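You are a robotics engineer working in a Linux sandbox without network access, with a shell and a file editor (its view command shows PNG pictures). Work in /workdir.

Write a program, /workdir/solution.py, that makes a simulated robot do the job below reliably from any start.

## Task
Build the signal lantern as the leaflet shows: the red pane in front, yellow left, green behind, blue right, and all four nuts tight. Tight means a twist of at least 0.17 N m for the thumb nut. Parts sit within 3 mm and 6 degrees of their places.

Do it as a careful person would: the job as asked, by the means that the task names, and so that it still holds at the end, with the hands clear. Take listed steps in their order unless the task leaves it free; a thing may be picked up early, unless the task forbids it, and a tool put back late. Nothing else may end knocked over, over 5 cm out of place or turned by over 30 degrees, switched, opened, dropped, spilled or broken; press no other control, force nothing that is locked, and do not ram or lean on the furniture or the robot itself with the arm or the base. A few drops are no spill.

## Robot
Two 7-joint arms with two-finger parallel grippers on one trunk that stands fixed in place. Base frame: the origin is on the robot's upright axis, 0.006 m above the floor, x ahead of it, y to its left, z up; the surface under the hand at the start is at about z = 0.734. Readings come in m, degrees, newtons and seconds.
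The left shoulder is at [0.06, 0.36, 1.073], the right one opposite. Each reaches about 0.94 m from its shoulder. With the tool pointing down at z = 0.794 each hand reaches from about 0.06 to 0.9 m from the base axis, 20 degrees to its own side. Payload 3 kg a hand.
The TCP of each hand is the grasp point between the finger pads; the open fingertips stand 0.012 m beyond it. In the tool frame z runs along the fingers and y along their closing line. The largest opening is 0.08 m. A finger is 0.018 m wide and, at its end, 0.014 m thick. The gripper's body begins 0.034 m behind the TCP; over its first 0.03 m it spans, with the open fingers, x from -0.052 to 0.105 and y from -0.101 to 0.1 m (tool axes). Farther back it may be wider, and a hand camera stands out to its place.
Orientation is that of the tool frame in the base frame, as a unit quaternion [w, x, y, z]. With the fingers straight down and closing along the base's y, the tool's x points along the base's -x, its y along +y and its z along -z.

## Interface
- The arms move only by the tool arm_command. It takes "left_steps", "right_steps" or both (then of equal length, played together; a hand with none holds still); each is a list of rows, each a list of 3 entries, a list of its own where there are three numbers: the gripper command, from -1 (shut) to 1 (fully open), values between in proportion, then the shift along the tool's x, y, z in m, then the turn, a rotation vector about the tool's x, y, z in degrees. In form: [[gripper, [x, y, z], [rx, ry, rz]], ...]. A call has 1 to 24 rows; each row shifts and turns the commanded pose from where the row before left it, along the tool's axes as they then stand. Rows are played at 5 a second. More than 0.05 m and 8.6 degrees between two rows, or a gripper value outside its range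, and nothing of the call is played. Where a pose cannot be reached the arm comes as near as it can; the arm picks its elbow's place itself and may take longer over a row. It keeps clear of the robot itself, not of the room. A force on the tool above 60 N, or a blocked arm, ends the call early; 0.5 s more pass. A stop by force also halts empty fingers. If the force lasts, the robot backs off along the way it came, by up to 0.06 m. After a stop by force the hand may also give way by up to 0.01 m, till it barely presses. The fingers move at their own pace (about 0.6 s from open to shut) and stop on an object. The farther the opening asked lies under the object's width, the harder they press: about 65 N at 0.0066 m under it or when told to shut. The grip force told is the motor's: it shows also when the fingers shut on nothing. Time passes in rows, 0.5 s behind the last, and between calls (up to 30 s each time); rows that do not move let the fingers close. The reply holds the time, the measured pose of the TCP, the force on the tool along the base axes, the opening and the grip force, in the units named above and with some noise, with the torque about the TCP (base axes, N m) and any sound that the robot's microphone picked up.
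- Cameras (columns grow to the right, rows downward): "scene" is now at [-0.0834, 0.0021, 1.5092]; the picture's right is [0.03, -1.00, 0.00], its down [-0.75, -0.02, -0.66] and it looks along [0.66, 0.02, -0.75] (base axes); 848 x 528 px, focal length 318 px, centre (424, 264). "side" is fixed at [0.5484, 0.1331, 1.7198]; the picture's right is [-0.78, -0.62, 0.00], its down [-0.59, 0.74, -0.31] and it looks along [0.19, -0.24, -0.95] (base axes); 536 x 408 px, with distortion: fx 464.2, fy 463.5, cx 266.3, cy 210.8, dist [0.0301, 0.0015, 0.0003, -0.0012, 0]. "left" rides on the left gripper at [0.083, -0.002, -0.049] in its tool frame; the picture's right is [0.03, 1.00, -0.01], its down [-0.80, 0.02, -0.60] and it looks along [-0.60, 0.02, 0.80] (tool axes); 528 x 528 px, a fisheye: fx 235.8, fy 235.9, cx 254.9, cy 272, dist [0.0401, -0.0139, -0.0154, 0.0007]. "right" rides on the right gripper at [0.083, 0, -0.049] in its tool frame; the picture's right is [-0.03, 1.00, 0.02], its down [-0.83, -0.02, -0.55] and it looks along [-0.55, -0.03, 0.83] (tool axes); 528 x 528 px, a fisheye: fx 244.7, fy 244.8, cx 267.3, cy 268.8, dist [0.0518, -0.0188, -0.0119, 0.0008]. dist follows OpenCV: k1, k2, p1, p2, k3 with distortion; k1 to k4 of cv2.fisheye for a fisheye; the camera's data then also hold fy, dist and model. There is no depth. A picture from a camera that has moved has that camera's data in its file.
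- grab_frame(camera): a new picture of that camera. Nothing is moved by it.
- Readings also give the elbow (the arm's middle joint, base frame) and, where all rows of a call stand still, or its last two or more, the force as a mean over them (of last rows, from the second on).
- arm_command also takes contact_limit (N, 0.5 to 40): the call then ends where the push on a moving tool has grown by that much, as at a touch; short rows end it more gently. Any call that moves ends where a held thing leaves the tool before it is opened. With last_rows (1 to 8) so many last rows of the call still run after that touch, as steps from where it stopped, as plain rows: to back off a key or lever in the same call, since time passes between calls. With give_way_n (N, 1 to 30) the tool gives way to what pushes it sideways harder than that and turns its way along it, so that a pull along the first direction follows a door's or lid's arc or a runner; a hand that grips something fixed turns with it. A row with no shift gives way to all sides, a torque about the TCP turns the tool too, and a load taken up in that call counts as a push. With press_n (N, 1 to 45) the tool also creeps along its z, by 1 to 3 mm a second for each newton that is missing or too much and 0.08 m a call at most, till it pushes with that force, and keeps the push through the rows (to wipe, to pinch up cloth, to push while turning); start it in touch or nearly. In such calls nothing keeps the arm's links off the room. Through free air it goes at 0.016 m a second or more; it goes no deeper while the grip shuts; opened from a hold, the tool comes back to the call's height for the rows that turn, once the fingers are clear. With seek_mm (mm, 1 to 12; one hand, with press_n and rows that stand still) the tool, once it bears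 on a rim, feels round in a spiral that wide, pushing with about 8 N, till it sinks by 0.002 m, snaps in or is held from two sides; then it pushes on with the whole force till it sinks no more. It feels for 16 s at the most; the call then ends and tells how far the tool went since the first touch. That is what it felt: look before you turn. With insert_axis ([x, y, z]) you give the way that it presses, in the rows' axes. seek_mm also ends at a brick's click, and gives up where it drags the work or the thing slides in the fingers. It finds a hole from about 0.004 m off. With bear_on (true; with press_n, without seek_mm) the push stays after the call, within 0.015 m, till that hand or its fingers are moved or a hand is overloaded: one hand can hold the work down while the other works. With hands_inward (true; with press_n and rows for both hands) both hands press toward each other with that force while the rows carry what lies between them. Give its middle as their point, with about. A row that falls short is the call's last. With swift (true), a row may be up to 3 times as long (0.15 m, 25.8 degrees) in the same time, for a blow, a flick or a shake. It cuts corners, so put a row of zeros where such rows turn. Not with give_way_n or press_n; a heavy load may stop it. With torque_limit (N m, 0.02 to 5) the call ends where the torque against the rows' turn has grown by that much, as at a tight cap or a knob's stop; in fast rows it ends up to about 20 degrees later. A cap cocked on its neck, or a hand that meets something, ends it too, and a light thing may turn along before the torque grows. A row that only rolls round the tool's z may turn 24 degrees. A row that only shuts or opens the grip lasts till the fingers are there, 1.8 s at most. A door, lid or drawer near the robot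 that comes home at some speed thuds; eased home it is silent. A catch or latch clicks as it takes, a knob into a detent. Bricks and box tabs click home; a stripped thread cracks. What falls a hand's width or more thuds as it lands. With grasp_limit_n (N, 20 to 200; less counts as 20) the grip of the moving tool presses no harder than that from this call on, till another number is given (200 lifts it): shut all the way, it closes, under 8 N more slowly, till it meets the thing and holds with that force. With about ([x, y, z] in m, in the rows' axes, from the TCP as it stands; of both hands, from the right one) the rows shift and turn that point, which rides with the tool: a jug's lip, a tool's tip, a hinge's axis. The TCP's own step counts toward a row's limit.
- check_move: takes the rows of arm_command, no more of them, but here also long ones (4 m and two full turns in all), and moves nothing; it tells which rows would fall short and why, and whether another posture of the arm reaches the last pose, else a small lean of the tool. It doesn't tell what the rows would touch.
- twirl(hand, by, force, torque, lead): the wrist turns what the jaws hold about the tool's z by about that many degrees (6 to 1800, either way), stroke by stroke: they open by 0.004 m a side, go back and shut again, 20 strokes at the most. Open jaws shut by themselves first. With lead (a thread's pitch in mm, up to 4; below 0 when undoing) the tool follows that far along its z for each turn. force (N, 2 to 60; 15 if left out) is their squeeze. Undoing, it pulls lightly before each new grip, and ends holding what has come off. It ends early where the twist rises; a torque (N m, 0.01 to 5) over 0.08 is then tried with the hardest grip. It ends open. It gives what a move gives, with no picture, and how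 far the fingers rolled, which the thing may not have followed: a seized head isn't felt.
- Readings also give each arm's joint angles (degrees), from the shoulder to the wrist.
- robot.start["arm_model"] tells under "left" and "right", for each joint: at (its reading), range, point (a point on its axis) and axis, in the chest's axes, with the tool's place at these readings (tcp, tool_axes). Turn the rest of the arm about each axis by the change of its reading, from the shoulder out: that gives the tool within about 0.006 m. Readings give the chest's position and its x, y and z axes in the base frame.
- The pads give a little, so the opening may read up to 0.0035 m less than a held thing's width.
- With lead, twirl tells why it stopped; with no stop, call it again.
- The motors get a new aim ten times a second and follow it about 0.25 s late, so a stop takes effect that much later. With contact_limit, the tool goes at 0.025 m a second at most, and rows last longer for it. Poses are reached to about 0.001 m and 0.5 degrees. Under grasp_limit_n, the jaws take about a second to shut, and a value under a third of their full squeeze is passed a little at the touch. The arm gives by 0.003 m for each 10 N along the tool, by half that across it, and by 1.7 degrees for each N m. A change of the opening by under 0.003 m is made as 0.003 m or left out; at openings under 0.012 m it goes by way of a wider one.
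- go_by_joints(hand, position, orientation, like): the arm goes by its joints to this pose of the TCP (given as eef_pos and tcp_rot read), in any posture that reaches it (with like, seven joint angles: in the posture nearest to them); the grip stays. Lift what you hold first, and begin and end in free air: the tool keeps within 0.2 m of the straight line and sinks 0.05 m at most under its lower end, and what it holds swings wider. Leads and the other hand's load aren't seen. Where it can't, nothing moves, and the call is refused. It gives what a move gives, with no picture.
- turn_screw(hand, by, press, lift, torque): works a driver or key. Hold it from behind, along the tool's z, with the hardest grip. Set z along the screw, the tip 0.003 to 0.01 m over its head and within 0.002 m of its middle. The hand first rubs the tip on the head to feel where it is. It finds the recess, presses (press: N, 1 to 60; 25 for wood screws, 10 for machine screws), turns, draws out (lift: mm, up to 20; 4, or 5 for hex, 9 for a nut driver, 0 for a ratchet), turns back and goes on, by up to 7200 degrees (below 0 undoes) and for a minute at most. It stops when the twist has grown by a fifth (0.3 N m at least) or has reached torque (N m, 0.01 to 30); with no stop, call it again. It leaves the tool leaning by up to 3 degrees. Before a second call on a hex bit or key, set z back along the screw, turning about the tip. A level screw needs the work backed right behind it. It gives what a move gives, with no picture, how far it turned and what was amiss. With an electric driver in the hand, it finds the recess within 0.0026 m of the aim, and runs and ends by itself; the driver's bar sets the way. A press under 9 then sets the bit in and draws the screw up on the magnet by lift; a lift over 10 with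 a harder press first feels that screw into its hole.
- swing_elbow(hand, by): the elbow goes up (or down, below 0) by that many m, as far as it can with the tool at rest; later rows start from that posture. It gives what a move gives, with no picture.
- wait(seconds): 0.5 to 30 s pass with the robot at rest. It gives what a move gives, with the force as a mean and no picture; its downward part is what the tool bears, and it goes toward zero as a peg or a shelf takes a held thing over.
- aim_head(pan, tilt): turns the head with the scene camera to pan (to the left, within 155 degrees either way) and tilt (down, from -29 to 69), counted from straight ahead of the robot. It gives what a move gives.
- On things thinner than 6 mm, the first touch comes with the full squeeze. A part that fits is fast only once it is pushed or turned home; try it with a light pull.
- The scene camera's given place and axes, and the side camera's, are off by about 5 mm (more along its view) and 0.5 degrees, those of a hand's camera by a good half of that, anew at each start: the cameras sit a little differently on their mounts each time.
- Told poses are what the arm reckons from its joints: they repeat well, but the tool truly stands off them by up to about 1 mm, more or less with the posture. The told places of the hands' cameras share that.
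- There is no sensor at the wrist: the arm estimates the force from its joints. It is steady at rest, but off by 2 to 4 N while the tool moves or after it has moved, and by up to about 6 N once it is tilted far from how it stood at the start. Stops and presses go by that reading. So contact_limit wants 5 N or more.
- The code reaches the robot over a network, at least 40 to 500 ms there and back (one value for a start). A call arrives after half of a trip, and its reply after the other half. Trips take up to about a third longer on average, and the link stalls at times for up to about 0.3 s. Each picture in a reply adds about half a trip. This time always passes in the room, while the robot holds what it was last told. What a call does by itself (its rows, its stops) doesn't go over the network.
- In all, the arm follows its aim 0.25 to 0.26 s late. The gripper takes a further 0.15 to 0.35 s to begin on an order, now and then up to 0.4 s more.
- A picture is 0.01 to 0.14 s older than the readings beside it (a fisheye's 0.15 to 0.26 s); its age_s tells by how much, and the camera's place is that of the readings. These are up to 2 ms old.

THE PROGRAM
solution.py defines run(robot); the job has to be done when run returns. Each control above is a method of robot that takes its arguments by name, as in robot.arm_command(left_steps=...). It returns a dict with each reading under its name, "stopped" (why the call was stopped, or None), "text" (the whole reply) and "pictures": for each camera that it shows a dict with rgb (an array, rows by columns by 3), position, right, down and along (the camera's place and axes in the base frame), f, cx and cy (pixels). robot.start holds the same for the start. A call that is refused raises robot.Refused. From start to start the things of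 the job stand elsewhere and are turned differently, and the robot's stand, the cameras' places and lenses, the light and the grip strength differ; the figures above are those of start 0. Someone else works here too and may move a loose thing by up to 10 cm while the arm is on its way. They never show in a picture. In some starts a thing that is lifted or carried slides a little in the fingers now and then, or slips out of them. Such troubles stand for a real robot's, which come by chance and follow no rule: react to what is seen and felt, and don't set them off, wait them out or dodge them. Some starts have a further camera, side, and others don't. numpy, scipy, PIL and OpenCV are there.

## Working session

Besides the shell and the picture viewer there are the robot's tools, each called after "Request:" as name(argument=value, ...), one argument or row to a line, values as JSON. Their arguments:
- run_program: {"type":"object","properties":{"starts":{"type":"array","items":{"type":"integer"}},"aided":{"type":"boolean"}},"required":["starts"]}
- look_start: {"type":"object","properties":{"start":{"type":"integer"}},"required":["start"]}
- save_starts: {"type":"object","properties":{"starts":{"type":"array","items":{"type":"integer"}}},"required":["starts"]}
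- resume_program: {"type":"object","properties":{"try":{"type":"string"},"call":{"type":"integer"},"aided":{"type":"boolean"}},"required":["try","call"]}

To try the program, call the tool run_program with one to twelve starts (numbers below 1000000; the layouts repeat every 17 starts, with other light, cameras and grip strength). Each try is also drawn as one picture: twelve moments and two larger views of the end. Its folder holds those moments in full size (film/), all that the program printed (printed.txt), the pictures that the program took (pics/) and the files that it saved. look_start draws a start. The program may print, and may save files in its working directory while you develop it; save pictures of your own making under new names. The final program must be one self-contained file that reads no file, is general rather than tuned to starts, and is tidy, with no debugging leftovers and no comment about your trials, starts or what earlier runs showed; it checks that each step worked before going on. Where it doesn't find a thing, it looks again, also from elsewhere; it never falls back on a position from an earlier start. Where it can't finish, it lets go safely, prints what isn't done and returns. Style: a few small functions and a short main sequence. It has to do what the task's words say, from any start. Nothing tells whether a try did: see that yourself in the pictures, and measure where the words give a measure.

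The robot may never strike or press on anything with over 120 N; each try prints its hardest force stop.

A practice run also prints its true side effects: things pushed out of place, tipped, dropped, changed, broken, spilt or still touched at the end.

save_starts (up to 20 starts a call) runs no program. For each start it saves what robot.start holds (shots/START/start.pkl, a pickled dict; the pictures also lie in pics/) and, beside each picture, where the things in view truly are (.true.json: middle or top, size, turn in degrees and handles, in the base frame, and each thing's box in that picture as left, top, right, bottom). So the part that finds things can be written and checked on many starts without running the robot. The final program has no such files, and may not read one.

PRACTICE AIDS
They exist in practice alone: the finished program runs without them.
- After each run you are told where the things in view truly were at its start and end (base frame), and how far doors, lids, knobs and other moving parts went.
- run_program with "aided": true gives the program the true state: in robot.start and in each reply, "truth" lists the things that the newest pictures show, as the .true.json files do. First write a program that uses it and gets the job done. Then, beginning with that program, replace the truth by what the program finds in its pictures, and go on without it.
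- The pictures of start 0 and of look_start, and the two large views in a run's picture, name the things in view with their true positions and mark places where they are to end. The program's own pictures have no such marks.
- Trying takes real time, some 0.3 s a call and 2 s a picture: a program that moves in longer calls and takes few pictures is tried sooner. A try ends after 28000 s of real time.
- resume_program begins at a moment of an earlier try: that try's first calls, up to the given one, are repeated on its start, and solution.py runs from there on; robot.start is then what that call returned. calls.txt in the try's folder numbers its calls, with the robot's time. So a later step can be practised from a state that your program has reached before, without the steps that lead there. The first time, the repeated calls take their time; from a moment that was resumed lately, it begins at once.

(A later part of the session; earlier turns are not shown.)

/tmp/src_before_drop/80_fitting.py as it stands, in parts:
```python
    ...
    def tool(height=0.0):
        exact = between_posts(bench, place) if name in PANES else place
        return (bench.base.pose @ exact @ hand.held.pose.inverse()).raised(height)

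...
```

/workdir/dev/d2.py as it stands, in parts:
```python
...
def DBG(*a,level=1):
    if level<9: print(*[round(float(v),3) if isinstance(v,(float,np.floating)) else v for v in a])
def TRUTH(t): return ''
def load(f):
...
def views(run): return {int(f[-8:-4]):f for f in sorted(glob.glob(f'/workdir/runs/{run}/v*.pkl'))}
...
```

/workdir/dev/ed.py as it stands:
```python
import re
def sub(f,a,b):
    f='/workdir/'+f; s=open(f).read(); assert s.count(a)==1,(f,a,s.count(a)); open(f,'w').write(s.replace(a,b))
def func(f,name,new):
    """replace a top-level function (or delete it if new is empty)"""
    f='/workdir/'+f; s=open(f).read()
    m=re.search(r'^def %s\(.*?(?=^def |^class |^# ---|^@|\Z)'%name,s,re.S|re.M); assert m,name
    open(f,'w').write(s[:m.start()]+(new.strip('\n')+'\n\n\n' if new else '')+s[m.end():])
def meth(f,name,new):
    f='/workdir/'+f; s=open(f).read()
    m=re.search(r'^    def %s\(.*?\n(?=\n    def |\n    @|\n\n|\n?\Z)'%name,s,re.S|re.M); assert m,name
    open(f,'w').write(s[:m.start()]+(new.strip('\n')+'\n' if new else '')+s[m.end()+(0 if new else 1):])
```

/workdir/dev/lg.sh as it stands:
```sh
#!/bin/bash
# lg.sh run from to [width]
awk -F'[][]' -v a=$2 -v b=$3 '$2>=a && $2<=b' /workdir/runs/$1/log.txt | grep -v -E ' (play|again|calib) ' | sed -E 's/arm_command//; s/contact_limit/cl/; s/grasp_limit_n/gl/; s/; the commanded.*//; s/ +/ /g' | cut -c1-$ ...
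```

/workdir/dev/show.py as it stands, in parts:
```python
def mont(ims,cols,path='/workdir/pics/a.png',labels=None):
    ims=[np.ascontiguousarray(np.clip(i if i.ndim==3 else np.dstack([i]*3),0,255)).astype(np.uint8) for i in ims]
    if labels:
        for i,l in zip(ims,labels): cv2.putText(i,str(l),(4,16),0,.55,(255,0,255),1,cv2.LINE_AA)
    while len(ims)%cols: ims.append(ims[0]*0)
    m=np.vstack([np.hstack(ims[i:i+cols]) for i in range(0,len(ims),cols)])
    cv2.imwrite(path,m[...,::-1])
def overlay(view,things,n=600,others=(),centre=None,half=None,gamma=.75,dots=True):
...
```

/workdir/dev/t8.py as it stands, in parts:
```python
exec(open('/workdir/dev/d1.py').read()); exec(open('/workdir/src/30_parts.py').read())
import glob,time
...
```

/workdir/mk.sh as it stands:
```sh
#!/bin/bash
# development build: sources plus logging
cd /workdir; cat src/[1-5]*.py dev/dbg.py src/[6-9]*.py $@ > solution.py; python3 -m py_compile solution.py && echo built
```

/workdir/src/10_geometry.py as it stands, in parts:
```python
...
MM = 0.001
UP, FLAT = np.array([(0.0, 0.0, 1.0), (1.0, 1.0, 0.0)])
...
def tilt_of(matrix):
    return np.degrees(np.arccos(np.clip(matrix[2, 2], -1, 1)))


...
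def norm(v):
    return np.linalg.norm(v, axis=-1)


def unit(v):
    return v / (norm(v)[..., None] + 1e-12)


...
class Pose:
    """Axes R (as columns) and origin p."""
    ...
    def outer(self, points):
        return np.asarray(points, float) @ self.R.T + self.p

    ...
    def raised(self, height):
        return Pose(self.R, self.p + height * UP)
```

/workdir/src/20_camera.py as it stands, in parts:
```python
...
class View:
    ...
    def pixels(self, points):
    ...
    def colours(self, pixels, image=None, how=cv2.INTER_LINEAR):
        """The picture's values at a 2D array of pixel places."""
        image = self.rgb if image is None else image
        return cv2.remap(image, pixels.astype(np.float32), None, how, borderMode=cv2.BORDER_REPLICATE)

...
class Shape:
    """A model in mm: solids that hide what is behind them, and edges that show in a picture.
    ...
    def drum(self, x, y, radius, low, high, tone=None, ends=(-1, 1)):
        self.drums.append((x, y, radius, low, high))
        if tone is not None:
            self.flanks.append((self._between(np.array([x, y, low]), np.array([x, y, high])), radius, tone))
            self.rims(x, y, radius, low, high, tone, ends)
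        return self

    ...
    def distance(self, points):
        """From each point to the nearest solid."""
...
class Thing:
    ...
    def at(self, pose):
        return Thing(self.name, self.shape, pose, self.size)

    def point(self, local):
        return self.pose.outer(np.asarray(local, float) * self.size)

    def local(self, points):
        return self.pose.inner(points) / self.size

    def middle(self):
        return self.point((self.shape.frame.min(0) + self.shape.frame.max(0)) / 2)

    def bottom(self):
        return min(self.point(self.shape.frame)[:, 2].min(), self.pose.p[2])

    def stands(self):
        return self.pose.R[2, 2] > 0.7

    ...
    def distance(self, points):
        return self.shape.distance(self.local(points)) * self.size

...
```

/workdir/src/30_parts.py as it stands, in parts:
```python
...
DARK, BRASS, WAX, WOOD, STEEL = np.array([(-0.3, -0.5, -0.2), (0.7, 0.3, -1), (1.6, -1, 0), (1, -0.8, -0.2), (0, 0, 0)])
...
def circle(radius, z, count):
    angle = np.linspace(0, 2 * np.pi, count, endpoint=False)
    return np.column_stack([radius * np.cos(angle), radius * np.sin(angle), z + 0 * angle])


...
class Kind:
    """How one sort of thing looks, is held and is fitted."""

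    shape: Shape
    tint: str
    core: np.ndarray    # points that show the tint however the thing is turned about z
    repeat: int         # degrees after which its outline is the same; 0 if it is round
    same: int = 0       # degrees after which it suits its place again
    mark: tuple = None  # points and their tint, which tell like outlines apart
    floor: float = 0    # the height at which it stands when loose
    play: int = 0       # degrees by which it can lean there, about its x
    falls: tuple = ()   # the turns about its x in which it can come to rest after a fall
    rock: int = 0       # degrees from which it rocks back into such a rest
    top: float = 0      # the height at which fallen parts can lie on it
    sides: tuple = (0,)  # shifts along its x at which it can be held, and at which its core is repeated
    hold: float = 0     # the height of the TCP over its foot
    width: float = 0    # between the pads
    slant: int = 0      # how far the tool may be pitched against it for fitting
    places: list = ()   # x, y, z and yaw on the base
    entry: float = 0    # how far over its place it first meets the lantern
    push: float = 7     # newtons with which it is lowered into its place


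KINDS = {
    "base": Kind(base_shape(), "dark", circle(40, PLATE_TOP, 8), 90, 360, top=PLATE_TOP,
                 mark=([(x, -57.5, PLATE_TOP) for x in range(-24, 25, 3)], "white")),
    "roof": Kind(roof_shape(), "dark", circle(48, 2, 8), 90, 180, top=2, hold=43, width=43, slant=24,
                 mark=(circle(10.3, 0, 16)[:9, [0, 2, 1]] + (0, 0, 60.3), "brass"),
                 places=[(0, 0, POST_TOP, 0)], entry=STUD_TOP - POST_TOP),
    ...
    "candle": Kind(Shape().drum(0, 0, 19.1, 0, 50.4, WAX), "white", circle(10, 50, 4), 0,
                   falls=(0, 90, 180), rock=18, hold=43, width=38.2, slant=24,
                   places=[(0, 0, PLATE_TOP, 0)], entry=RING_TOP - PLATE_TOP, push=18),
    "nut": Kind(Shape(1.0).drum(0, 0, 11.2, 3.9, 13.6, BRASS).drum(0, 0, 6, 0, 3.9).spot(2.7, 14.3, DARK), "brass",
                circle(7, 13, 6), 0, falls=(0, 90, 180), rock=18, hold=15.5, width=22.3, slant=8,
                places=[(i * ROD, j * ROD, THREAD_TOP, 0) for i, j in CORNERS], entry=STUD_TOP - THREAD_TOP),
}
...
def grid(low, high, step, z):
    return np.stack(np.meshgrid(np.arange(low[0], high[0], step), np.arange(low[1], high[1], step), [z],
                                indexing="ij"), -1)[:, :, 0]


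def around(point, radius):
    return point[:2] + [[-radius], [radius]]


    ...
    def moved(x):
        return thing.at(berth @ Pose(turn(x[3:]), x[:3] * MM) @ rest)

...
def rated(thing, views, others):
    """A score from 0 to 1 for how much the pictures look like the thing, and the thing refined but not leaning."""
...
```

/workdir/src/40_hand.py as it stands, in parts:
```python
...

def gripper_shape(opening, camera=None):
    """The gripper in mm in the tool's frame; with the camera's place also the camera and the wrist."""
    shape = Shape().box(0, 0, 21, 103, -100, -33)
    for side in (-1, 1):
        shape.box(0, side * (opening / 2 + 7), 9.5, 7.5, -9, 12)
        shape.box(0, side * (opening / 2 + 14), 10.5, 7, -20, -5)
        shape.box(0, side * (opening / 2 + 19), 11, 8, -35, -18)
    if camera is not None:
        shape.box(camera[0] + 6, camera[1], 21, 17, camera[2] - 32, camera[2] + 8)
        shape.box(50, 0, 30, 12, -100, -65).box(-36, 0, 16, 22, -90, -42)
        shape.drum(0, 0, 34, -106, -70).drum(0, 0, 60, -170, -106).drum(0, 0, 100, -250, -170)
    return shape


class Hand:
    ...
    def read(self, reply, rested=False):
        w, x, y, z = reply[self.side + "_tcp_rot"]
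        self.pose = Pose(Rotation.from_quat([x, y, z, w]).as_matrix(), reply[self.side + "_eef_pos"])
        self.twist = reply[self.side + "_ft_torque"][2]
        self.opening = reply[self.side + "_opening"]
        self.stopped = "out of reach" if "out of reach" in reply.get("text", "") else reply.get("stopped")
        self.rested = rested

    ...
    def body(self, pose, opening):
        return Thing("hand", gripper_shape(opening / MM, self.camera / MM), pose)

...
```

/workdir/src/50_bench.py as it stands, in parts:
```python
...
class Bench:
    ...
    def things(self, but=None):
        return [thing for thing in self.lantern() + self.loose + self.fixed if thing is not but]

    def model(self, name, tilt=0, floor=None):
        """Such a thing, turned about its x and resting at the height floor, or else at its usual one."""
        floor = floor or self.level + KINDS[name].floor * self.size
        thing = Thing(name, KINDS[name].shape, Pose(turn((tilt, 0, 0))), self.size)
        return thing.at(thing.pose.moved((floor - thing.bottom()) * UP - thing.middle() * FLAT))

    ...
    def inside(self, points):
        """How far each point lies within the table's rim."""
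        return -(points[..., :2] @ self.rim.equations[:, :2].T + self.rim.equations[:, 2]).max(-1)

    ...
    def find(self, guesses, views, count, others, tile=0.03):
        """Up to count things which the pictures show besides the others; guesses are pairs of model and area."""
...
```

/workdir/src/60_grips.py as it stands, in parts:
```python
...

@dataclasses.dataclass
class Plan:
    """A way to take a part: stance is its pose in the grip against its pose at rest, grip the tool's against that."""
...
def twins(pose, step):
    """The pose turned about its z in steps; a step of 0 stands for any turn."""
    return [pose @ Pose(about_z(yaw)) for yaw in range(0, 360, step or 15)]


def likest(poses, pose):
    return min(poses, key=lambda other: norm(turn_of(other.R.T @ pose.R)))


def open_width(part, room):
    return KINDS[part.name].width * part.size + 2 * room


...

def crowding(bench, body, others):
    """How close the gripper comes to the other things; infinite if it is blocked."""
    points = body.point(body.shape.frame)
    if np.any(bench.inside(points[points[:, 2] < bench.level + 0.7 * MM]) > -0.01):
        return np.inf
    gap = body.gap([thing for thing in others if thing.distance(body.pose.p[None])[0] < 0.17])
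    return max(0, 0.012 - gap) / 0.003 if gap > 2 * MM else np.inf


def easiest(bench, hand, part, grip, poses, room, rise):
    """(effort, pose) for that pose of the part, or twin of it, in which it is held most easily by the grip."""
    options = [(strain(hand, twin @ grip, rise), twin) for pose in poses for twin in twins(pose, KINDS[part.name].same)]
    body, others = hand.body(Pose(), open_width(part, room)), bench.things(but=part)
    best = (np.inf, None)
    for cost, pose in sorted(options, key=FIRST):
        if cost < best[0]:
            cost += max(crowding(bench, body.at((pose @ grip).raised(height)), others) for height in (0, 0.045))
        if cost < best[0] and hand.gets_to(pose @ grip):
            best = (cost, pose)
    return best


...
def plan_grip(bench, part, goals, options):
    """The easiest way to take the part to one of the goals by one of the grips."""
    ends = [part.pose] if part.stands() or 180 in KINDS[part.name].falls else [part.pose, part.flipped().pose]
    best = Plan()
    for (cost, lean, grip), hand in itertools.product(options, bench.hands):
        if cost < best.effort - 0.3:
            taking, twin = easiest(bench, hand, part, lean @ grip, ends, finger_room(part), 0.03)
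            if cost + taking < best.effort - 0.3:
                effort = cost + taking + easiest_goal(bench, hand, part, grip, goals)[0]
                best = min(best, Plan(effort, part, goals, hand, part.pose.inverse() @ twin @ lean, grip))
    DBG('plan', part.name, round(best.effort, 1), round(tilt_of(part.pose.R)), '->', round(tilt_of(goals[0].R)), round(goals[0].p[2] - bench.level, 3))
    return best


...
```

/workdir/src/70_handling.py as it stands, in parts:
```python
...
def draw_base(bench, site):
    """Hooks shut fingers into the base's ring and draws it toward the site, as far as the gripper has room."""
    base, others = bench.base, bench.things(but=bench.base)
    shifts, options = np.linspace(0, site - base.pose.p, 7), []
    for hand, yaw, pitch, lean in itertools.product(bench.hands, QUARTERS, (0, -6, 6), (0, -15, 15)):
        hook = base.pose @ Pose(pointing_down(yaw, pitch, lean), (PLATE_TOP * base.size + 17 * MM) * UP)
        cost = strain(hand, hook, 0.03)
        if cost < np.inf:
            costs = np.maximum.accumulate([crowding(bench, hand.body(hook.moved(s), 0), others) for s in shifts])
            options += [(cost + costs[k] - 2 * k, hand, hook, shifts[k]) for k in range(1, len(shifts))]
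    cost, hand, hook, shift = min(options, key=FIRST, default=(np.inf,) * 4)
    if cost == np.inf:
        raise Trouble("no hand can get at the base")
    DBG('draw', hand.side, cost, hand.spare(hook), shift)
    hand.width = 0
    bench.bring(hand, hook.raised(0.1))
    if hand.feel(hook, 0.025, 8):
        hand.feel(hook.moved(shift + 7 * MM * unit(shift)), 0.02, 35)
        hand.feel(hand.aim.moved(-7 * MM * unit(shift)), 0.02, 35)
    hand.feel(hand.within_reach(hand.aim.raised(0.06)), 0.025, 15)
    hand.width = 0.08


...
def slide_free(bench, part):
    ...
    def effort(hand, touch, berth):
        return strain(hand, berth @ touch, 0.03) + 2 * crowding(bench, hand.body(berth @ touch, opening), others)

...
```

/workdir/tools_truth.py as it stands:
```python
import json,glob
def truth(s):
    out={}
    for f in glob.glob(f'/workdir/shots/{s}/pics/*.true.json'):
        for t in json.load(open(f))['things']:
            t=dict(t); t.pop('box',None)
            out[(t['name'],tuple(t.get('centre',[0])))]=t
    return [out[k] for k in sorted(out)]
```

View /workdir/pics/a.png

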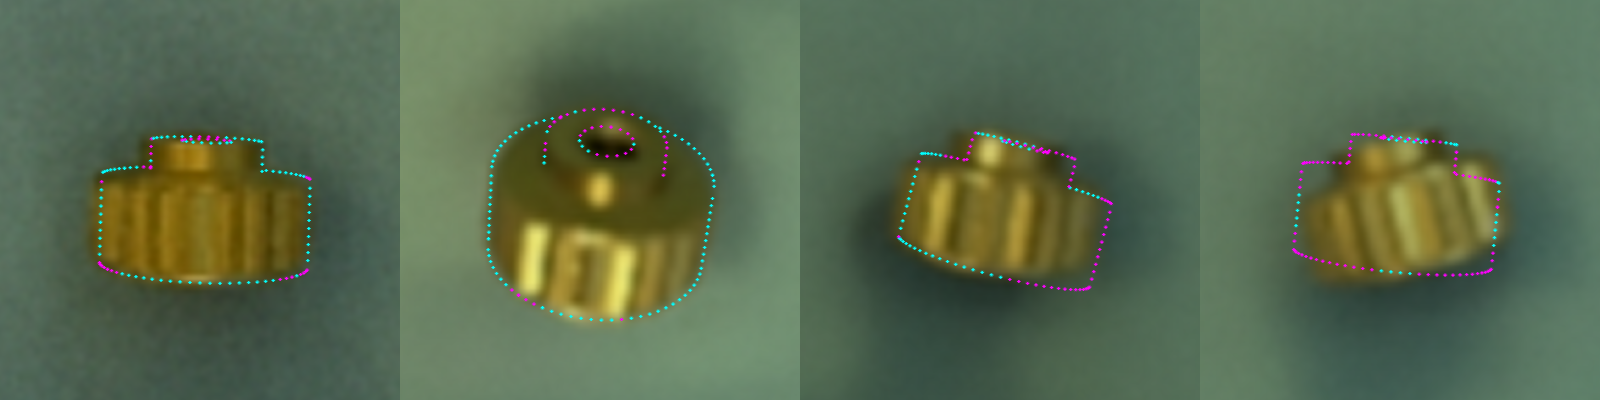

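```bash
cd /workdir && cp -r src /tmp/src_a && cat > /tmp/e.py <<'E'
exec(open('/workdir/dev/ed.py').read())
P='src/30_parts.py'; H='src/40_hand.py'; G='src/60_grips.py'; T='src/70_handling.py'
sub(P,"    rock: int = 0       # degrees from which it rocks back into such a rest\n","    rock: int = 0       # degrees from which it rocks back into such a rest\n    ends: bool = False  # whether its top differs from its foot\n")
sub(P,"falls=(0, 90, 180), rock=18, hold=43","falls=(0, 90), rock=18, ends=True, hold=43")
sub(P,'''    "nut": Kind(Shape(1.0).drum(0, 0, 11.2, 3.9, 13.6, BRASS).drum(0, 0, 6, 0, 3.9).spot(2.7, 14.3, DARK), "brass",
                circle(7, 13, 6), 0, falls=(0, 90, 180), rock=18, hold=15.5, width=22.3, slant=8,
''','''    "nut": Kind(nut_shape(), "brass", circle(7, 13, 6), 0,
                falls=(0, 90), rock=18, ends=True, hold=15.5, width=22.3, slant=8,
''')
sub(P,'''@dataclasses.dataclass
class Kind:''','''def nut_shape():
    shape = Shape(1.0).drum(0, 0, 11.2, 3.9, 13.6, BRASS).drum(0, 0, 6, 0, 3.9)
    return shape.spot(2.7, 14.3, DARK).spot(2.7, 0, DARK)


@dataclasses.dataclass
class Kind:''')
sub(G,"part.stands() or 180 in KINDS[part.name].falls else","part.stands() or KINDS[part.name].ends else")
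func(T,'spot','''
def wick(view, candle):
    """Above 0 if a dark speck shows in the middle of the candle's top, below 0 if none does."""
    tones = view.colours(view.pixels(candle.point(grid((-4, -4), (4.1, 4.1), 0.5, 50))), view.tones)[..., 1]
    return (np.median(tones) - tones.min() - 0.3) * (unit(candle.local(view.pose.p) - 50 * UP)[2] > 0.25)


def right_end(part, views, others):
    """The part, turned end for end if the pictures show it so."""
    if part.name == "candle":
        return max(part, part.flipped(), key=lambda end: sum(wick(view, end) for view in views))
    score, flipped = rated(part.flipped(), views, others)
    return flipped if score > rated(part, views, others)[0] + 0.03 else part


def spot(bench, part, views, others, radius=0.02):
    """The part as the pictures show it now, within radius of where it was last seen; else None."""
    kind = KINDS[part.name]
    score, seen = rated(part, views, others)
    DBG('spot', part.name, score, (seen.middle() - part.middle()) * 1000, TRUTH(seen))
    if score <= 0.8:
        area = around(part.middle(), radius)
        guesses = [(bench.model(part.name, tilt, part.bottom()), area) for tilt in {0, *kind.falls}]
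        found = bench.find(guesses, views, 1, others, radius / 3)
        seen = part.at(likest(twins(found[0].pose, kind.repeat), part.pose)) if found else None
    return right_end(seen, views, others) if seen and kind.ends else seen
''')
meth(H,'spare','''
    def wrist(self, pose):
        """Points along the wrist joint, which lies off the tool's axis, toward the shoulder; its middle first."""
        along = pose.R[:, 2]
        axis = unit(np.cross(along, unit((pose.p - 0.207 * along - self.shoulder) * FLAT) + 0.1 * UP))
        return pose.p - 0.207 * along + 0.088 * np.cross(along, axis) + np.outer((0, -0.06, 0.06), axis)

    def spare(self, pose):
        """How much farther the arm could stretch at that pose."""
        wrist = pose.p - 0.207 * pose.R[:, 2] - self.shoulder
        along = wrist @ pose.R[:, 2]
        return 0.719 - np.hypot(norm(wrist - along * pose.R[:, 2]) - 0.088, along)
''')
func(G,'crowding','''
def crowding(bench, hand, pose, opening, others):
    """How close the gripper and the wrist come to the other things; infinite if they are blocked."""
    body, wrist = hand.body(pose, opening), hand.wrist(pose)
    points = body.point(body.shape.frame)
    if np.any(bench.inside(points[points[:, 2] < bench.level + 0.7 * MM]) > -0.01):
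        return np.inf
    gap = body.gap([thing for thing in others if thing.distance(pose.p[None])[0] < 0.17])
    gap = min(gap, *(thing.distance(wrist).min() - 0.055 for thing in others))
    return max(0, 0.012 - gap) / 0.003 if gap > 2 * MM else np.inf
''')
sub(G,"""    body, others = hand.body(Pose(), open_width(part, room)), bench.things(but=part)
""","""    opening, others = open_width(part, room), bench.things(but=part)
""")
sub(G,"crowding(bench, body.at((pose @ grip).raised(height)), others) for height in (0, 0.045))","crowding(bench, hand, (pose @ grip).raised(z), opening, others) for z in (0, 0.045))")
sub(T,"crowding(bench, hand.body(hook.moved(s), 0), others)","crowding(bench, hand, hook.moved(s), 0, others)")
sub(T,"crowding(bench, hand.body(berth @ touch, opening), others)","crowding(bench, hand, berth @ touch, opening, others)")
sub(H,"def gripper_shape(","@functools.lru_cache\ndef gripper_shape(")
sub(H,"gripper_shape(opening / MM, self.camera / MM)","gripper_shape(opening / MM, tuple(self.camera / MM))")
E
python3 /tmp/e.py && cat > dev/t29.py <<'E'
exec(open('/workdir/dev/d2.py').read())
for run,k,name in pickle.load(open('/tmp/close.pkl','rb')):
    if name!='candle': continue
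    v=load(views(run)[k]); T=min([t for t in v.rec['truth'] if name in t['name']],key=lambda t:norm(np.array(t['centre'])-v.tool.p))
    part=min([t for t in v.loose if t.name==name],key=lambda t:norm(t.middle()-T['centre'])); others=[t for t in v.things if t is not part]
    s,seen=rated(part,[v],others)
    print(k,T['tilt'],round(tilt_of(part.pose.R)),np.array([wick(v,e) for e in (seen,seen.flipped())]),end=' | ')
E
python3 dev/t29.py; echo; time dev/fk.sh "0 1 2 3 4 5 6 7 8" "9 10 11 12 13 14 15 16"
```

```text
49 0 0 [ 0.37 -0.  ] | 49 0 0 [ 0.57 -0.  ] | 49 0 0 [ 0.32 -0.  ] | 50 0 0 [ 0.76 -0.  ] | 43 0 0 [ 0.64 -0.  ] | 64 0 0 [-0.09 -0.  ] | 79 0 0 [ 0.4 -0. ] | 43 0 0 [ 0.34 -0.  ] | 77 0 0 [ 0.55 -0.  ] | 43 0 0 [ 0.4 -0. ] | 43 0 0 [ 0.42 -0.  ] | 5 0 0 [ 0.39 -0.  ] | 945 0 0 [-0.17 -0.  ] | 1028 90 90 [-0.   -0.24] | 1052 90 90 [-0. -0.] | 1100 0 0 [ 0.99 -0.  ] | 1526 0 180 [-0.    0.58] | 1608 90 90 [-0.28  0.  ] | 1708 90 90 [-0. -0.] | 1727 0 0 [-0.05 -0.  ] | 1730 0 0 [ 0.69 -0.  ] | 2195 0 180 [-0.    0.64] | 2267 90 90 [-0. -0.] | 2286 180 0 [-0.2 -0. ] | 313 0 0 [-0.11 -0.  ] | 355 0 0 [ 0.42 -0.  ] | 
0 site(0.63,-0.04) DRAWright -12.0 0.068 [-0.08 -0.    0.  ] site(0.63,-0.04) ca/l po/l po/l po/l po/l ye/r gr/r re/r bl/r ro/l nu/r nu/l nu/l nu/l  43s cpu 0 checks
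1 site(0.60,-0.06) DRAWright -12.0 0.130 [-0.05 -0.02  0.  ] site(0.60,-0.06) ca/l po/r po/l po/l po/l ye/r gr/r re/r bl/r ro/r nu/r nu/r nu/l nu/l Tl102  37s cpu 0 checks
2 site(0.51,0.04) ca/l po/l po/l po/l8 po/l16 ye/r gr/r re/r (4.9) bl/r16L3 ro/r nu/r nu/l nu/l nu/l  28s cpu 4 checks
3 site(0.64,-0.01) DRAWleft -12.0 0.069 [-0.04  0.02  0.  ] site(0.64,-0.01) ca/l po/l po/l po/l po/l ye/r gr/r re/r bl/r ro/r nu/l nu/l nu/l Tr102 nu/l8  23s cpu 0 checks
4 site(0.62,-0.03) DRAWleft -12.0 0.050 [-0.1  -0.03  0.  ] site(0.62,-0.03) ca/l po/l po/l po/l po/l ye/r gr/r re/r bl/r ro/l nu/r nu/r nu/l nu/l  19s cpu 0 checks
5 site(0.46,-0.20) DRAWright -12.0 0.297 [-0.06 -0.03  0.  ] site(0.46,-0.20) ca/l po/r po/l po/l po/l ye/r gr/r re/r bl/r ro/r nu/r nu/l nu/r nu/l  30s cpu 0 checks
6 site(0.63,-0.02) ro/l SET site(0.63,-0.02) DRAWright -11.0 0.034 [-0.16 -0.02  0.  ] site(0.63,-0.02) ca/l po/l po/l po/l po/l8 ye/r (7.2) gr/r9L3 re/r bl/r ro/l nu/l nu/l nu/r nu/l  14s cpu 0 checks
7 site(0.48,0.03) ca/l po/l po/l po/l po/l ye/r (5.0) gr/r6L6 re/r bl/r ro/r nu/l nu/l nu/l nu/l8  19s cpu 0 checks
8 site(0.64,-0.01) DRAWleft -12.0 0.081 [-0.04  0.    0.  ] site(0.64,-0.01) ca/l po/l po/l po/l po/l ye/r gr/r re/r bl/r ro/l nu/l nu/l nu/l nu/l  15s cpu 0 checks
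9 site(0.54,0.04) ca/l po/l po/l po/l po/l ye/r gr/r re/r bl/r ro/r nu/l nu/l nu/l nu/l  15s cpu 0 checks
10 site(0.58,0.02) ca/l po/l po/l po/l po/l ye/r (5.7) gr/r10L6 (4.7) re/r16 bl/r ro/r nu/l nu/l nu/l Tr102 nu/l  13s cpu 0 checks
11 site(0.63,0.01) DRAWleft -12.0 0.039 [-0.12 -0.02  0.  ] site(0.63,0.01) ca/l po/l po/l po/l po/l ye/r gr/r re/r bl/r ro/l nu/l nu/l nu/l nu/l8  25s cpu 0 checks
12 site(0.60,-0.07) ro/l SET site(0.60,-0.07) DRAWleft -12.0 0.030 [-0.1   0.02  0.  ] site(0.60,-0.07) (7.5) ca/r32 SET ca/r po/l po/l8 (4.4) po/l24 (5.0) po/l24 ye/r gr/r re/r bl/r ro/l nu/l nu/l nu/l nu/l  31s cpu 56 checks
13 site(0.54,-0.13) ro/l SET site(0.54,-0.13) DRAWright -11.9 0.047 [-0.23 -0.01  0.  ] site(0.54,-0.13) (5.8) ca/l16 po/l po/l po/l po/l ye/r gr/r re/r bl/r ro/l nu/l nu/l nu/l nu/l  17s cpu 0 checks
14 site(0.63,0.02) ro/l SET site(0.63,0.02) DRAWleft -12.0 0.031 [-0.13 -0.    0.  ] site(0.63,0.02) ca/l po/l po/l po/l po/l ye/r gr/r3L3 (5.9) re/r3L3 bl/r ro/l nu/r nu/l nu/l nu/l  16s cpu 0 checks
15 site(0.55,0.00) (6.2) ca/l16 po/l po/l po/l po/l ye/r gr/r re/r bl/r ro/l nu/l nu/l nu/l nu/l  35s cpu 0 checks
16 site(0.59,-0.08) ro/l SET site(0.59,-0.08) DRAWright -12.0 0.091 [-0.12 -0.    0.  ] site(0.59,-0.08) ca/l po/l po/l po/l po/l ye/r gr/r re/r bl/r ro/l nu/r nu/l nu/l nu/l  29s cpu 0 checks
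real	3m50.222s
user	6m49.671s
sys	0m1.748s
```

```bash
cd /workdir && cat > dev/t30.py <<'E'
exec(open('/workdir/dev/d2.py').read())
ims=[]
for run,k in [('017_start12',64),('022_start14',945),('022_start7',313),('022_start14',1052),('022_start14',1028)]:
    name='candle'
    v=load(views(run)[k]); T=min([t for t in v.rec['truth'] if name in t['name']],key=lambda t:norm(np.array(t['centre'])-v.tool.p))
    part=min([t for t in v.loose if t.name==name],key=lambda t:norm(t.middle()-T['centre'])); others=[t for t in v.things if t is not part]
    s,seen=rated(part,[v],others); print(unit(seen.local(v.pose.p)-50*UP))
    ims.append(overlay(v,[seen],320,centre=T['centre'],half=70,gamma=1))
mont(ims,5)
E
python3 dev/t30.py
```

```text
[-0.79 -0.5   0.36]
[-0.44  0.81  0.38]
[-0.94 -0.21  0.27]
[ 0.98  0.02 -0.18]
[-0.48 -0.02 -0.88]
```

View /workdir/pics/a.png

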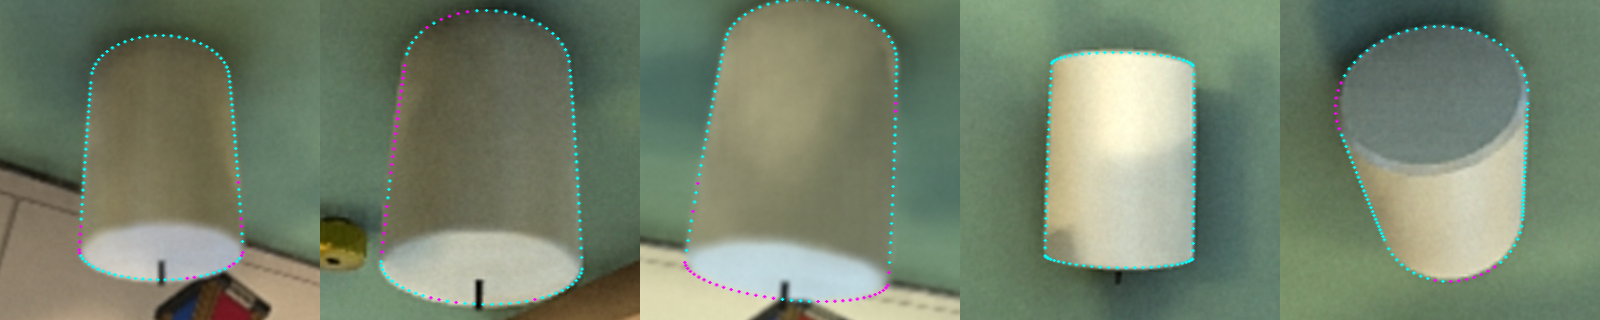

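```bash
cd /workdir && cat > /tmp/e.py <<'E'
exec(open('/workdir/dev/ed.py').read())
T='src/70_handling.py'
sub(T,"(4.1, 4.1), 0.5, 50)","(4.1, 4.1), 0.5, 52)")
sub(T,"[2] > 0.25)","[2] > 0.5)")
E
python3 /tmp/e.py; python3 dev/t29.py
cat > dev/final.py <<'E'
"""builds the finished file from src, without the logging"""
import ast,glob,re
text='\n\n\n'.join(open(f).read().strip('\n') for f in sorted(glob.glob('/workdir/src/*.py')))+'\n'
lines=text.split('\n'); drop=set()
for n in ast.walk(ast.parse(text)):
    if isinstance(n,ast.Expr) and isinstance(n.value,ast.Call) and getattr(n.value.func,'id','')=='DBG': drop|=set(range(n.lineno-1,n.end_lineno))
text='\n'.join(l for i,l in enumerate(lines) if i not in drop)
assert 'DBG' not in text and 'TRUTH' not in text
compile(text,'solution.py','exec'); open('/workdir/solution.py','w').write(text)
print(len(text.split('\n')),'lines; long:',[i+1 for i,l in enumerate(text.split('\n')) if len(l)>120])
E
echo; python3 dev/final.py; python3 -m pyflakes solution.py 2>&1 | head
```

```text
49 0 0 [ 0.37 -0.  ] | 49 0 0 [ 0.6 -0. ] | 49 0 0 [ 0.33 -0.  ] | 50 0 0 [ 0.76 -0.  ] | 43 0 0 [ 0.71 -0.  ] | 64 0 0 [ 0. -0.] | 79 0 0 [ 0.4 -0. ] | 43 0 0 [ 0.37 -0.  ] | 77 0 0 [ 0.67 -0.  ] | 43 0 0 [ 0.38 -0.  ] | 43 0 0 [ 0.4 -0. ] | 5 0 0 [ 0.41 -0.  ] | 945 0 0 [ 0. -0.] | 1028 90 90 [-0.   -0.26] | 1052 90 90 [-0. -0.] | 1100 0 0 [ 0.96 -0.  ] | 1526 0 180 [-0.    0.56] | 1608 90 90 [-0.28  0.  ] | 1708 90 90 [-0. -0.] | 1727 0 0 [ 0.09 -0.  ] | 1730 0 0 [ 0.83 -0.  ] | 2195 0 180 [-0.    0.58] | 2267 90 90 [-0. -0.] | 2286 180 0 [-0.21 -0.  ] | 313 0 0 [ 0. -0.] | 355 0 0 [ 0.42 -0.  ] | 
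1670 lines; long: [907, 958, 1378]
python3.13: No module named pyflakes
```

```bash
cd /workdir && ./mk.sh
```

```text
built
```

Request:
run_program(
  starts=[206,207,208,212,215,219],
)

```text
start 206: the program ran to its end; ended at 1784 s after 895 calls; force stops 0; side effects: none; picture: runs/023_start206/film.png
truly, at the start (base frame, m): lantern base middle [0.508, 0.037, 0.807], turned -150.0 degrees; lantern candle middle [0.679, 0.367, 0.77], turned 84.0 degrees; corner post middle [0.792, 0.26, 0.799], turned 109.0 degrees; corner post middle [0.808, 0.212, 0.799], turned 109.0 degrees; corner post middle [0.824, 0.164, 0.799], turned 109.0 degrees; corner post middle [0.841, 0.116, 0.799], turned 16.0 degrees; blue pane middle [0.816, -0.015, 0.798], turned 91.0 degrees; red pane middle [0.762, -0.124, 0.798], turned 91.0 degrees; green pane middle [0.818, -0.123, 0.798], turned -89.0 degrees; yellow pane middle [0.761, -0.016, 0.798], turned -89.0 degrees; lantern roof middle [0.582, -0.166, 0.78], turned 131.0 degrees; thumb nut middle [0.671, 0.234, 0.752], turned -93.0 degrees; thumb nut middle [0.552, 0.274, 0.752], turned -85.0 degrees; thumb nut middle [0.576, 0.189, 0.752], turned -97.0 degrees; thumb nut middle [0.568, 0.332, 0.752], turned -65.0 degrees; pane rack middle [0.789, -0.069, 0.757], turned -89.0 degrees
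truly, at the end (base frame, m): lantern base middle [0.508, 0.038, 0.807], turned -151.0 degrees; lantern candle middle [0.508, 0.038, 0.785], turned 68.0 degrees; corner post middle [0.57, 0.02, 0.808], turned 119.0 degrees; corner post middle [0.525, 0.101, 0.808], turned 119.0 degrees; corner post middle [0.445, 0.056, 0.808], turned 121.0 degrees; corner post middle [0.49, -0.025, 0.808], turned 118.0 degrees; blue pane middle [0.468, 0.015, 0.808], turned 119.0 degrees; red pane middle [0.485, 0.079, 0.808], turned 30.0 degrees; green pane middle [0.53, -0.002, 0.808], turned -150.0 degrees; yellow pane middle [0.548, 0.061, 0.808], turned -61.0 degrees; lantern roof middle [0.506, 0.038, 0.892], turned -151.0 degrees; thumb nut middle [0.49, -0.025, 0.867], turned -86.0 degrees; thumb nut middle [0.445, 0.056, 0.867], turned 175.0 degrees; thumb nut middle [0.525, 0.101, 0.867], turned -99.0 degrees; thumb nut middle [0.571, 0.02, 0.867], turned -42.0 degrees
Trying again: the yellow is no longer where it was.
Trying again: the yellow is no longer where it was.
The lantern is built and its nuts are tight.

start 207: the program ran to its end; ended at 1662 s after 910 calls; force stops 0; side effects: none; picture: runs/023_start207/film.png
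truly, at the start (base frame, m): lantern base middle [0.679, -0.026, 0.797], turned 114.0 degrees; lantern candle middle [0.523, -0.076, 0.759], turned 95.0 degrees; corner post middle [0.761, 0.244, 0.789], turned 10.0 degrees; corner post middle [0.772, 0.192, 0.789], turned 102.0 degrees; corner post middle [0.783, 0.141, 0.789], turned 102.0 degrees; corner post middle [0.793, 0.089, 0.789], turned 102.0 degrees; blue pane middle [0.78, -0.338, 0.788], turned 84.0 degrees; red pane middle [0.848, -0.232, 0.788], turned -96.0 degrees; green pane middle [0.791, -0.226, 0.788], turned 84.0 degrees; yellow pane middle [0.837, -0.343, 0.788], turned -96.0 degrees; lantern roof middle [0.584, -0.306, 0.769], turned -67.0 degrees; thumb nut middle [0.641, 0.123, 0.74], turned -58.0 degrees; thumb nut middle [0.696, 0.234, 0.74], turned -151.0 degrees; thumb nut middle [0.478, 0.132, 0.74], turned 47.0 degrees; thumb nut middle [0.563, 0.215, 0.74], turned 122.0 degrees; post rack middle [0.777, 0.167, 0.744], turned -78.0 degrees
truly, at the end (base frame, m): lantern base middle [0.64, -0.01, 0.797], turned 111.0 degrees; lantern candle middle [0.64, -0.01, 0.775], turned 85.0 degrees; corner post middle [0.702, -0.036, 0.798], turned 21.0 degrees; corner post middle [0.578, 0.018, 0.798], turned 111.0 degrees; corner post middle [0.667, 0.053, 0.798], turned 112.0 degrees; corner post middle [0.613, -0.072, 0.798], turned 111.0 degrees; blue pane middle [0.622, 0.034, 0.798], turned 21.0 degrees; red pane middle [0.685, 0.009, 0.798], turned -68.0 degrees; green pane middle [0.595, -0.027, 0.798], turned 112.0 degrees; yellow pane middle [0.657, -0.055, 0.798], turned -158.0 degrees; lantern roof middle [0.64, -0.01, 0.885], turned -70.0 degrees; thumb nut middle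 [0.577, 0.018, 0.859], turned -148.0 degrees; thumb nut middle [0.702, -0.037, 0.859], turned 66.0 degrees; thumb nut middle [0.667, 0.053, 0.859], turned -75.0 degrees; thumb nut middle [0.613, -0.072, 0.859], turned -4.0 degrees
The lantern is built and its nuts are tight.

start 208: the program ran to its end; ended at 976 s after 546 calls; force stops 0; side effects: none; picture: runs/023_start208/film.png
truly, at the start (base frame, m): lantern base middle [0.719, 0.0, 0.811], turned 94.0 degrees; lantern candle middle [0.591, 0.09, 0.773], turned 145.0 degrees; corner post middle [0.723, 0.277, 0.803], turned 104.0 degrees; corner post middle [0.735, 0.226, 0.803], turned 104.0 degrees; corner post middle [0.748, 0.175, 0.803], turned -76.0 degrees; corner post middle [0.76, 0.124, 0.803], turned 104.0 degrees; blue pane middle [0.695, -0.182, 0.802], turned 117.0 degrees; red pane middle [0.694, -0.307, 0.802], turned -63.0 degrees; green pane middle [0.745, -0.281, 0.802], turned 117.0 degrees; yellow pane middle [0.644, -0.208, 0.802], turned -63.0 degrees; lantern roof middle [0.434, -0.113, 0.783], turned -88.0 degrees; thumb nut middle [0.591, 0.156, 0.754], turned -82.0 degrees; thumb nut middle [0.63, 0.229, 0.754], turned -61.0 degrees; thumb nut middle [0.489, 0.151, 0.754], turned -86.0 degrees; thumb nut middle [0.522, 0.217, 0.754], turned -87.0 degrees; pane rack middle [0.695, -0.244, 0.76], turned -63.0 degrees
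truly, at the end (base frame, m): lantern base middle [0.622, -0.027, 0.811], turned 92.0 degrees; lantern candle middle [0.623, -0.028, 0.789], turned 132.0 degrees; corner post middle [0.669, 0.022, 0.813], turned 92.0 degrees; corner post middle [0.573, 0.019, 0.813], turned 92.0 degrees; corner post middle [0.576, -0.076, 0.813], turned -92.0 degrees; corner post middle [0.671, -0.074, 0.813], turned 92.0 degrees; blue pane middle [0.62, 0.021, 0.812], turned 2.0 degrees; red pane middle [0.67, -0.025, 0.812], turned -89.0 degrees; green pane middle [0.575, -0.028, 0.812], turned 92.0 degrees; yellow pane middle [0.624, -0.076, 0.812], turned -178.0 degrees; lantern roof middle [0.612, -0.026, 0.91], turned -102.0 degrees; thumb nut middle [0.591, 0.156, 0.754], turned -82.0 degrees; thumb nut middle [0.63, 0.229, 0.754], turned -61.0 degrees; thumb nut middle [0.489, 0.151, 0.754], turned -86.0 degrees; thumb nut middle [0.522, 0.217, 0.754], turned -87.0 degrees
Trying again: the lantern is no longer where it was.
Trying again: no roof is to be seen that a hand can get at.
Trying again: no blue is to be seen that a hand can get at.
Trying again: no red is to be seen that a hand can get at.
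Not done: no green is to be seen that a hand can get at. Still to be fitted: green, red, blue, roof, nut, nut, nut, nut. Nuts that are not tight: 4.

start 212: the program ran to its end; ended at 1934 s after 985 calls; force stops 0; side effects: none; picture: runs/023_start212/film.png
truly, at the start (base frame, m): lantern base middle [0.677, -0.011, 0.811], turned -68.0 degrees; lantern candle middle [0.411, 0.052, 0.773], turned -48.0 degrees; corner post middle [0.783, 0.296, 0.803], turned 173.0 degrees; corner post middle [0.778, 0.242, 0.803], turned 90.0 degrees; corner post middle [0.773, 0.189, 0.803], turned -98.0 degrees; corner post middle [0.768, 0.135, 0.803], turned 85.0 degrees; blue pane middle [0.763, -0.315, 0.802], turned 55.0 degrees; red pane middle [0.715, -0.281, 0.802], turned -125.0 degrees; green pane middle [0.829, -0.222, 0.802], turned 55.0 degrees; yellow pane middle [0.781, -0.188, 0.802], turned -125.0 degrees; lantern roof middle [0.454, -0.221, 0.782], turned -139.0 degrees; thumb nut middle [0.663, 0.164, 0.753], turned 114.0 degrees; thumb nut middle [0.502, 0.085, 0.753], turned -41.0 degrees; thumb nut middle [0.466, 0.203, 0.753], turned -103.0 degrees; thumb nut middle [0.552, 0.155, 0.753], turned -103.0 degrees; post rack middle [0.775, 0.215, 0.757], turned -95.0 degrees
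truly, at the end (base frame, m): lantern base middle [0.647, -0.007, 0.811], turned -67.0 degrees; lantern candle middle [0.647, -0.008, 0.788], turned -24.0 degrees; corner post middle [0.621, -0.071, 0.813], turned -160.0 degrees; corner post middle [0.71, -0.034, 0.813], turned 113.0 degrees; corner post middle [0.583, 0.019, 0.813], turned -67.0 degrees; corner post middle [0.673, 0.056, 0.813], turned 113.0 degrees; blue pane middle [0.665, -0.053, 0.812], turned 23.0 degrees; red pane middle [0.602, -0.025, 0.812], turned -67.0 degrees; green pane middle [0.692, 0.012, 0.812], turned 112.0 degrees; yellow pane middle [0.629, 0.037, 0.812], turned -158.0 degrees; lantern roof middle [0.647, -0.008, 0.901], turned -68.0 degrees; thumb nut middle [0.673, 0.057, 0.874], turned 31.0 degrees; thumb nut middle [0.62, -0.071, 0.874], turned -132.0 degrees; thumb nut middle [0.71, -0.034, 0.874], turned -172.0 degrees; thumb nut middle [0.583, 0.019, 0.874], turned -154.0 degrees
Trying again: the left hand was stopped: stopped in row 11 (left hand): the held thing left the tool; the commanded pose is now the measured one.
Trying again: the left hand was stopped: stopped in row 13 (left hand): the held thing left the tool; the commanded pose is now the measured one.
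Trying again: the left hand was stopped: stopped in row 3 (left hand): the held thing left the tool; the commanded pose is now the measured one.
The lantern is built and its nuts are tight.

start 215: the program ran to its end; ended at 2119 s after 1056 calls; force stops 0; side effects: none; picture: runs/023_start215/film.png
truly, at the start (base frame, m): lantern base middle [0.746, 0.03, 0.799], turned 104.0 degrees; lantern candle middle [0.537, 0.383, 0.762], turned 123.0 degrees; corner post middle [0.76, 0.387, 0.792], turned 87.0 degrees; corner post middle [0.758, 0.334, 0.792], turned 87.0 degrees; corner post middle [0.755, 0.281, 0.792], turned 83.0 degrees; corner post middle [0.753, 0.228, 0.792], turned 174.0 degrees; blue pane middle [0.741, -0.242, 0.791], turned 110.0 degrees; red pane middle [0.703, -0.137, 0.791], turned 110.0 degrees; green pane middle [0.649, -0.157, 0.791], turned 110.0 degrees; yellow pane middle [0.687, -0.262, 0.791], turned -71.0 degrees; lantern roof middle [0.487, -0.132, 0.771], turned -65.0 degrees; thumb nut middle [0.586, 0.123, 0.742], turned -56.0 degrees; thumb nut middle [0.479, 0.197, 0.742], turned -52.0 degrees; thumb nut middle [0.634, 0.274, 0.742], turned 77.0 degrees; thumb nut middle [0.596, 0.33, 0.742], turned -69.0 degrees; pane rack middle [0.695, -0.2, 0.748], turned -70.0 degrees
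truly, at the end (base frame, m): lantern base middle [0.634, 0.011, 0.799], turned 104.0 degrees; lantern candle middle [0.634, 0.011, 0.777], turned 92.0 degrees; corner post middle [0.669, 0.07, 0.801], turned 14.0 degrees; corner post middle [0.575, 0.047, 0.801], turned 104.0 degrees; corner post middle [0.599, -0.047, 0.801], turned 14.0 degrees; corner post middle [0.692, -0.024, 0.801], turned -166.0 degrees; blue pane middle [0.622, 0.057, 0.8], turned 14.0 degrees; red pane middle [0.68, 0.023, 0.8], turned 104.0 degrees; green pane middle [0.588, 0.0, 0.8], turned 104.0 degrees; yellow pane middle [0.645, -0.036, 0.8], turned -166.0 degrees; lantern roof middle [0.634, 0.012, 0.888], turned -76.0 degrees; thumb nut middle [0.575, 0.047, 0.862], turned -32.0 degrees; thumb nut middle [0.669, 0.07, 0.862], turned -47.0 degrees; thumb nut middle [0.692, -0.024, 0.862], turned 96.0 degrees; thumb nut middle [0.599, -0.047, 0.862], turned -88.0 degrees
Trying again: the right hand was stopped: stopped in row 4 (right hand): the held thing left the tool; the commanded pose is now the measured one.
Trying again: the blue is no longer where it was.
Trying again: the blue is no longer where it was.
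Trying again: the nut is no longer where it was.
The lantern is built and its nuts are tight.

start 219: the program ran to its end; ended at 1759 s after 911 calls; force stops 0; side effects: none; picture: runs/023_start219/film.png
truly, at the start (base frame, m): lantern base middle [0.552, 0.003, 0.804], turned -92.0 degrees; lantern candle middle [0.825, 0.005, 0.767], turned -2.0 degrees; corner post middle [0.716, 0.254, 0.796], turned -87.0 degrees; corner post middle [0.718, 0.202, 0.796], turned -95.0 degrees; corner post middle [0.72, 0.15, 0.796], turned 92.0 degrees; corner post middle [0.722, 0.098, 0.796], turned 92.0 degrees; blue pane middle [0.791, -0.181, 0.795], turned 124.0 degrees; red pane middle [0.744, -0.213, 0.795], turned -56.0 degrees; green pane middle [0.729, -0.09, 0.795], turned -56.0 degrees; yellow pane middle [0.682, -0.122, 0.795], turned 124.0 degrees; lantern roof middle [0.479, -0.191, 0.776], turned 124.0 degrees; thumb nut middle [0.658, 0.151, 0.748], turned -79.0 degrees; thumb nut middle [0.636, 0.232, 0.748], turned -60.0 degrees; thumb nut middle [0.546, 0.181, 0.748], turned -78.0 degrees; thumb nut middle [0.546, 0.137, 0.748], turned 45.0 degrees; pane rack middle [0.736, -0.152, 0.753], turned -56.0 degrees
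truly, at the end (base frame, m): lantern base middle [0.553, 0.002, 0.804], turned -92.0 degrees; lantern candle middle [0.553, 0.002, 0.782], turned -79.0 degrees; corner post middle [0.507, 0.051, 0.805], turned -91.0 degrees; corner post middle [0.602, 0.048, 0.805], turned -92.0 degrees; corner post middle [0.599, -0.046, 0.805], turned 88.0 degrees; corner post middle [0.504, -0.044, 0.805], turned 88.0 degrees; blue pane middle [0.551, -0.045, 0.804], turned -1.0 degrees; red pane middle [0.506, 0.002, 0.804], turned -91.0 degrees; green pane middle [0.6, 0.002, 0.804], turned -91.0 degrees; yellow pane middle [0.554, 0.049, 0.804], turned -1.0 degrees; lantern roof middle [0.553, 0.002, 0.89], turned 89.0 degrees; thumb nut middle [0.601, 0.048, 0.865], turned -151.0 degrees; thumb nut middle [0.507, 0.051, 0.865], turned -37.0 degrees; thumb nut middle [0.599, -0.047, 0.865], turned -72.0 degrees; thumb nut middle [0.504, -0.044, 0.865], turned 37.0 degrees
The lantern is built and its nuts are tight.
```

```bash
cd /workdir; grep -n "take roof" runs/023_start208/log.txt; dev/lg.sh 023_start208 $(grep "take roof" runs/023_start208/log.txt | head -1 | sed 's/\[\([0-9]*\)\].*/\1/') 500 220 | head -70
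```

```text
318:[392] take roof left 9 0.0 0.1978 lean 0.0 0.0
[392] sight [ 0. 0. 0. 0. 0. 0. -0.03 0.22 -0.12 -0. 0.34 -0.64 0.31] 0.76 [0.96 0.87 0.81 0.64 0.95 0.46 0.81 0.8 0.53 0.48]
[392] base | held None
[392] fitted? blue 0.9253 [ 0.032 -1.049 0. ] [0] 
[392] plan roof 0.0 0 -> 0 0.115
[392] take roof left 9 0.0 0.1978 lean 0.0 0.0
[396] spot roof 0.8512 [-0.976 0.234 0. ] 
[401] . left {'cl': 8} p [ 434. -112.9 791. ] F [ 0.8 -2.2 0.1] T [ 0.32 -0.15 0.04] w 0.0589 0.1 
[402] . left {'gl': 40} p [ 434. -112.8 791.2] F [ 0.6 -2.4 0.8] T [ 0.36 -0.13 0.01] w 0.0429 33.8 
[404] . left {'cl': 40} p [ 433.9 -113.4 818.4] F [ 1. -1.1 -2.7] T [ 0.15 -0.01 -0.13] w 0.0429 32.8 
[410] slide 0.8615 0.8615 [-0.341 0.191 0.908] [-0.252 0.359 -0.149]
[410] sight [ 0.14 0.18 -0.14 0.14 -0.23 0.04 -0.01 -0.1 -0. 0.02 0.03 0.42 0.73] 0.69 [0.96 0.63 0.69 0.9 0. 0.56 0. 0.63 0.93 0.6 0.73 0.4 ]
[410] base | held 
[414] slide 0.8131 0.8131 [-0.208 0.013 -0.034] [ 0.204 -0.018 -0.001]
[414] sight [ 0.01 -0.06 -0.03 -0.05 -0. -0.01 0.06 -0.01 -0.04 0.05 0.19 0.5 0.47] 0.7 [0.92 0.58 0.49 0.9 0. 0.56 0. 0.63 0.94 0.62 0.79 0. ]
[414] base | held 
[420] . left {'cl': 7} p [623.1 -27. 911.5] F [ 0.3 -1.8 1.3] T [ 0.22 -0.04 -0.08] w 0.0426 32.3 
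[421] . left {'cl': 10} p [623.1 -27.2 908.7] F [-0.2 -1.1 0.5] T [ 0.14 -0.06 0.03] w 0.0426 31.7 
[422] . left {'cl': 7} p [623.6 -27.3 906.5] F [ 0.9 -0.9 8.1] T [ 0.24 0.03 -0.11] w 0.0426 32.1 
[422] home? roof [ 0.851 -0.398 0.73 ]
[422] home? roof [ 0.851 -0.398 0.73 ]
[422] home? roof [ 0.851 -0.398 0.73 ]
[424] . left {'cl': 10} p [623.2 -27.3 926.7] F [ 0.5 -0.8 -1.4] T [ 0.07 -0.14 -0.01] w 0.0505 0.0 
[429] sight [ 0. 0. 0. 0. 0. 0. -0.02 -0.3 -0.03 0.06 0.3 0.35 0.42] 0.45 [0.7 0.84 0. 0.57 0. 0.71 0.41 0.61 0.78 0. 0.07 0.14]
[429] base | held None
[429] TROUBLE the lantern is no longer where it was
[431] . left {'cl': 30} p [622.4 -26.5 989.9] F [ 0.5 -0.9 0.2] T [ 0.2 -0.17 -0.11] w 0.0795 0.0 
[458] spot roof 0.3643 [-0.69 -0.593 0. ] 
[458] fitted? roof 0.3643 [-0.69 -0.593 0. ] [0] 
[458] fitted? roof 0.3632 [-0.692 -0.577 0. ] [0] 
[458] TROUBLE no roof is to be seen that a hand can get at
[486] spot base 0.4781 [-0.542 -0.12 0. ] 
[486] fitted? blue 0.2337 [-1.334 0.109 0. ] [0] 
[486] fitted? blue 0.2344 [-1.379 0.08 0. ] [0] 
[486] cand blue 0.58 [0.624 0.029 0.803] -6 
[486] cand blue 0.54 [0.624 0.024 0.803] 168 
[486] cand blue 0.52 [0.626 0.032 0.803] 169 
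[486] TROUBLE no blue is to be seen that a hand can get at
```

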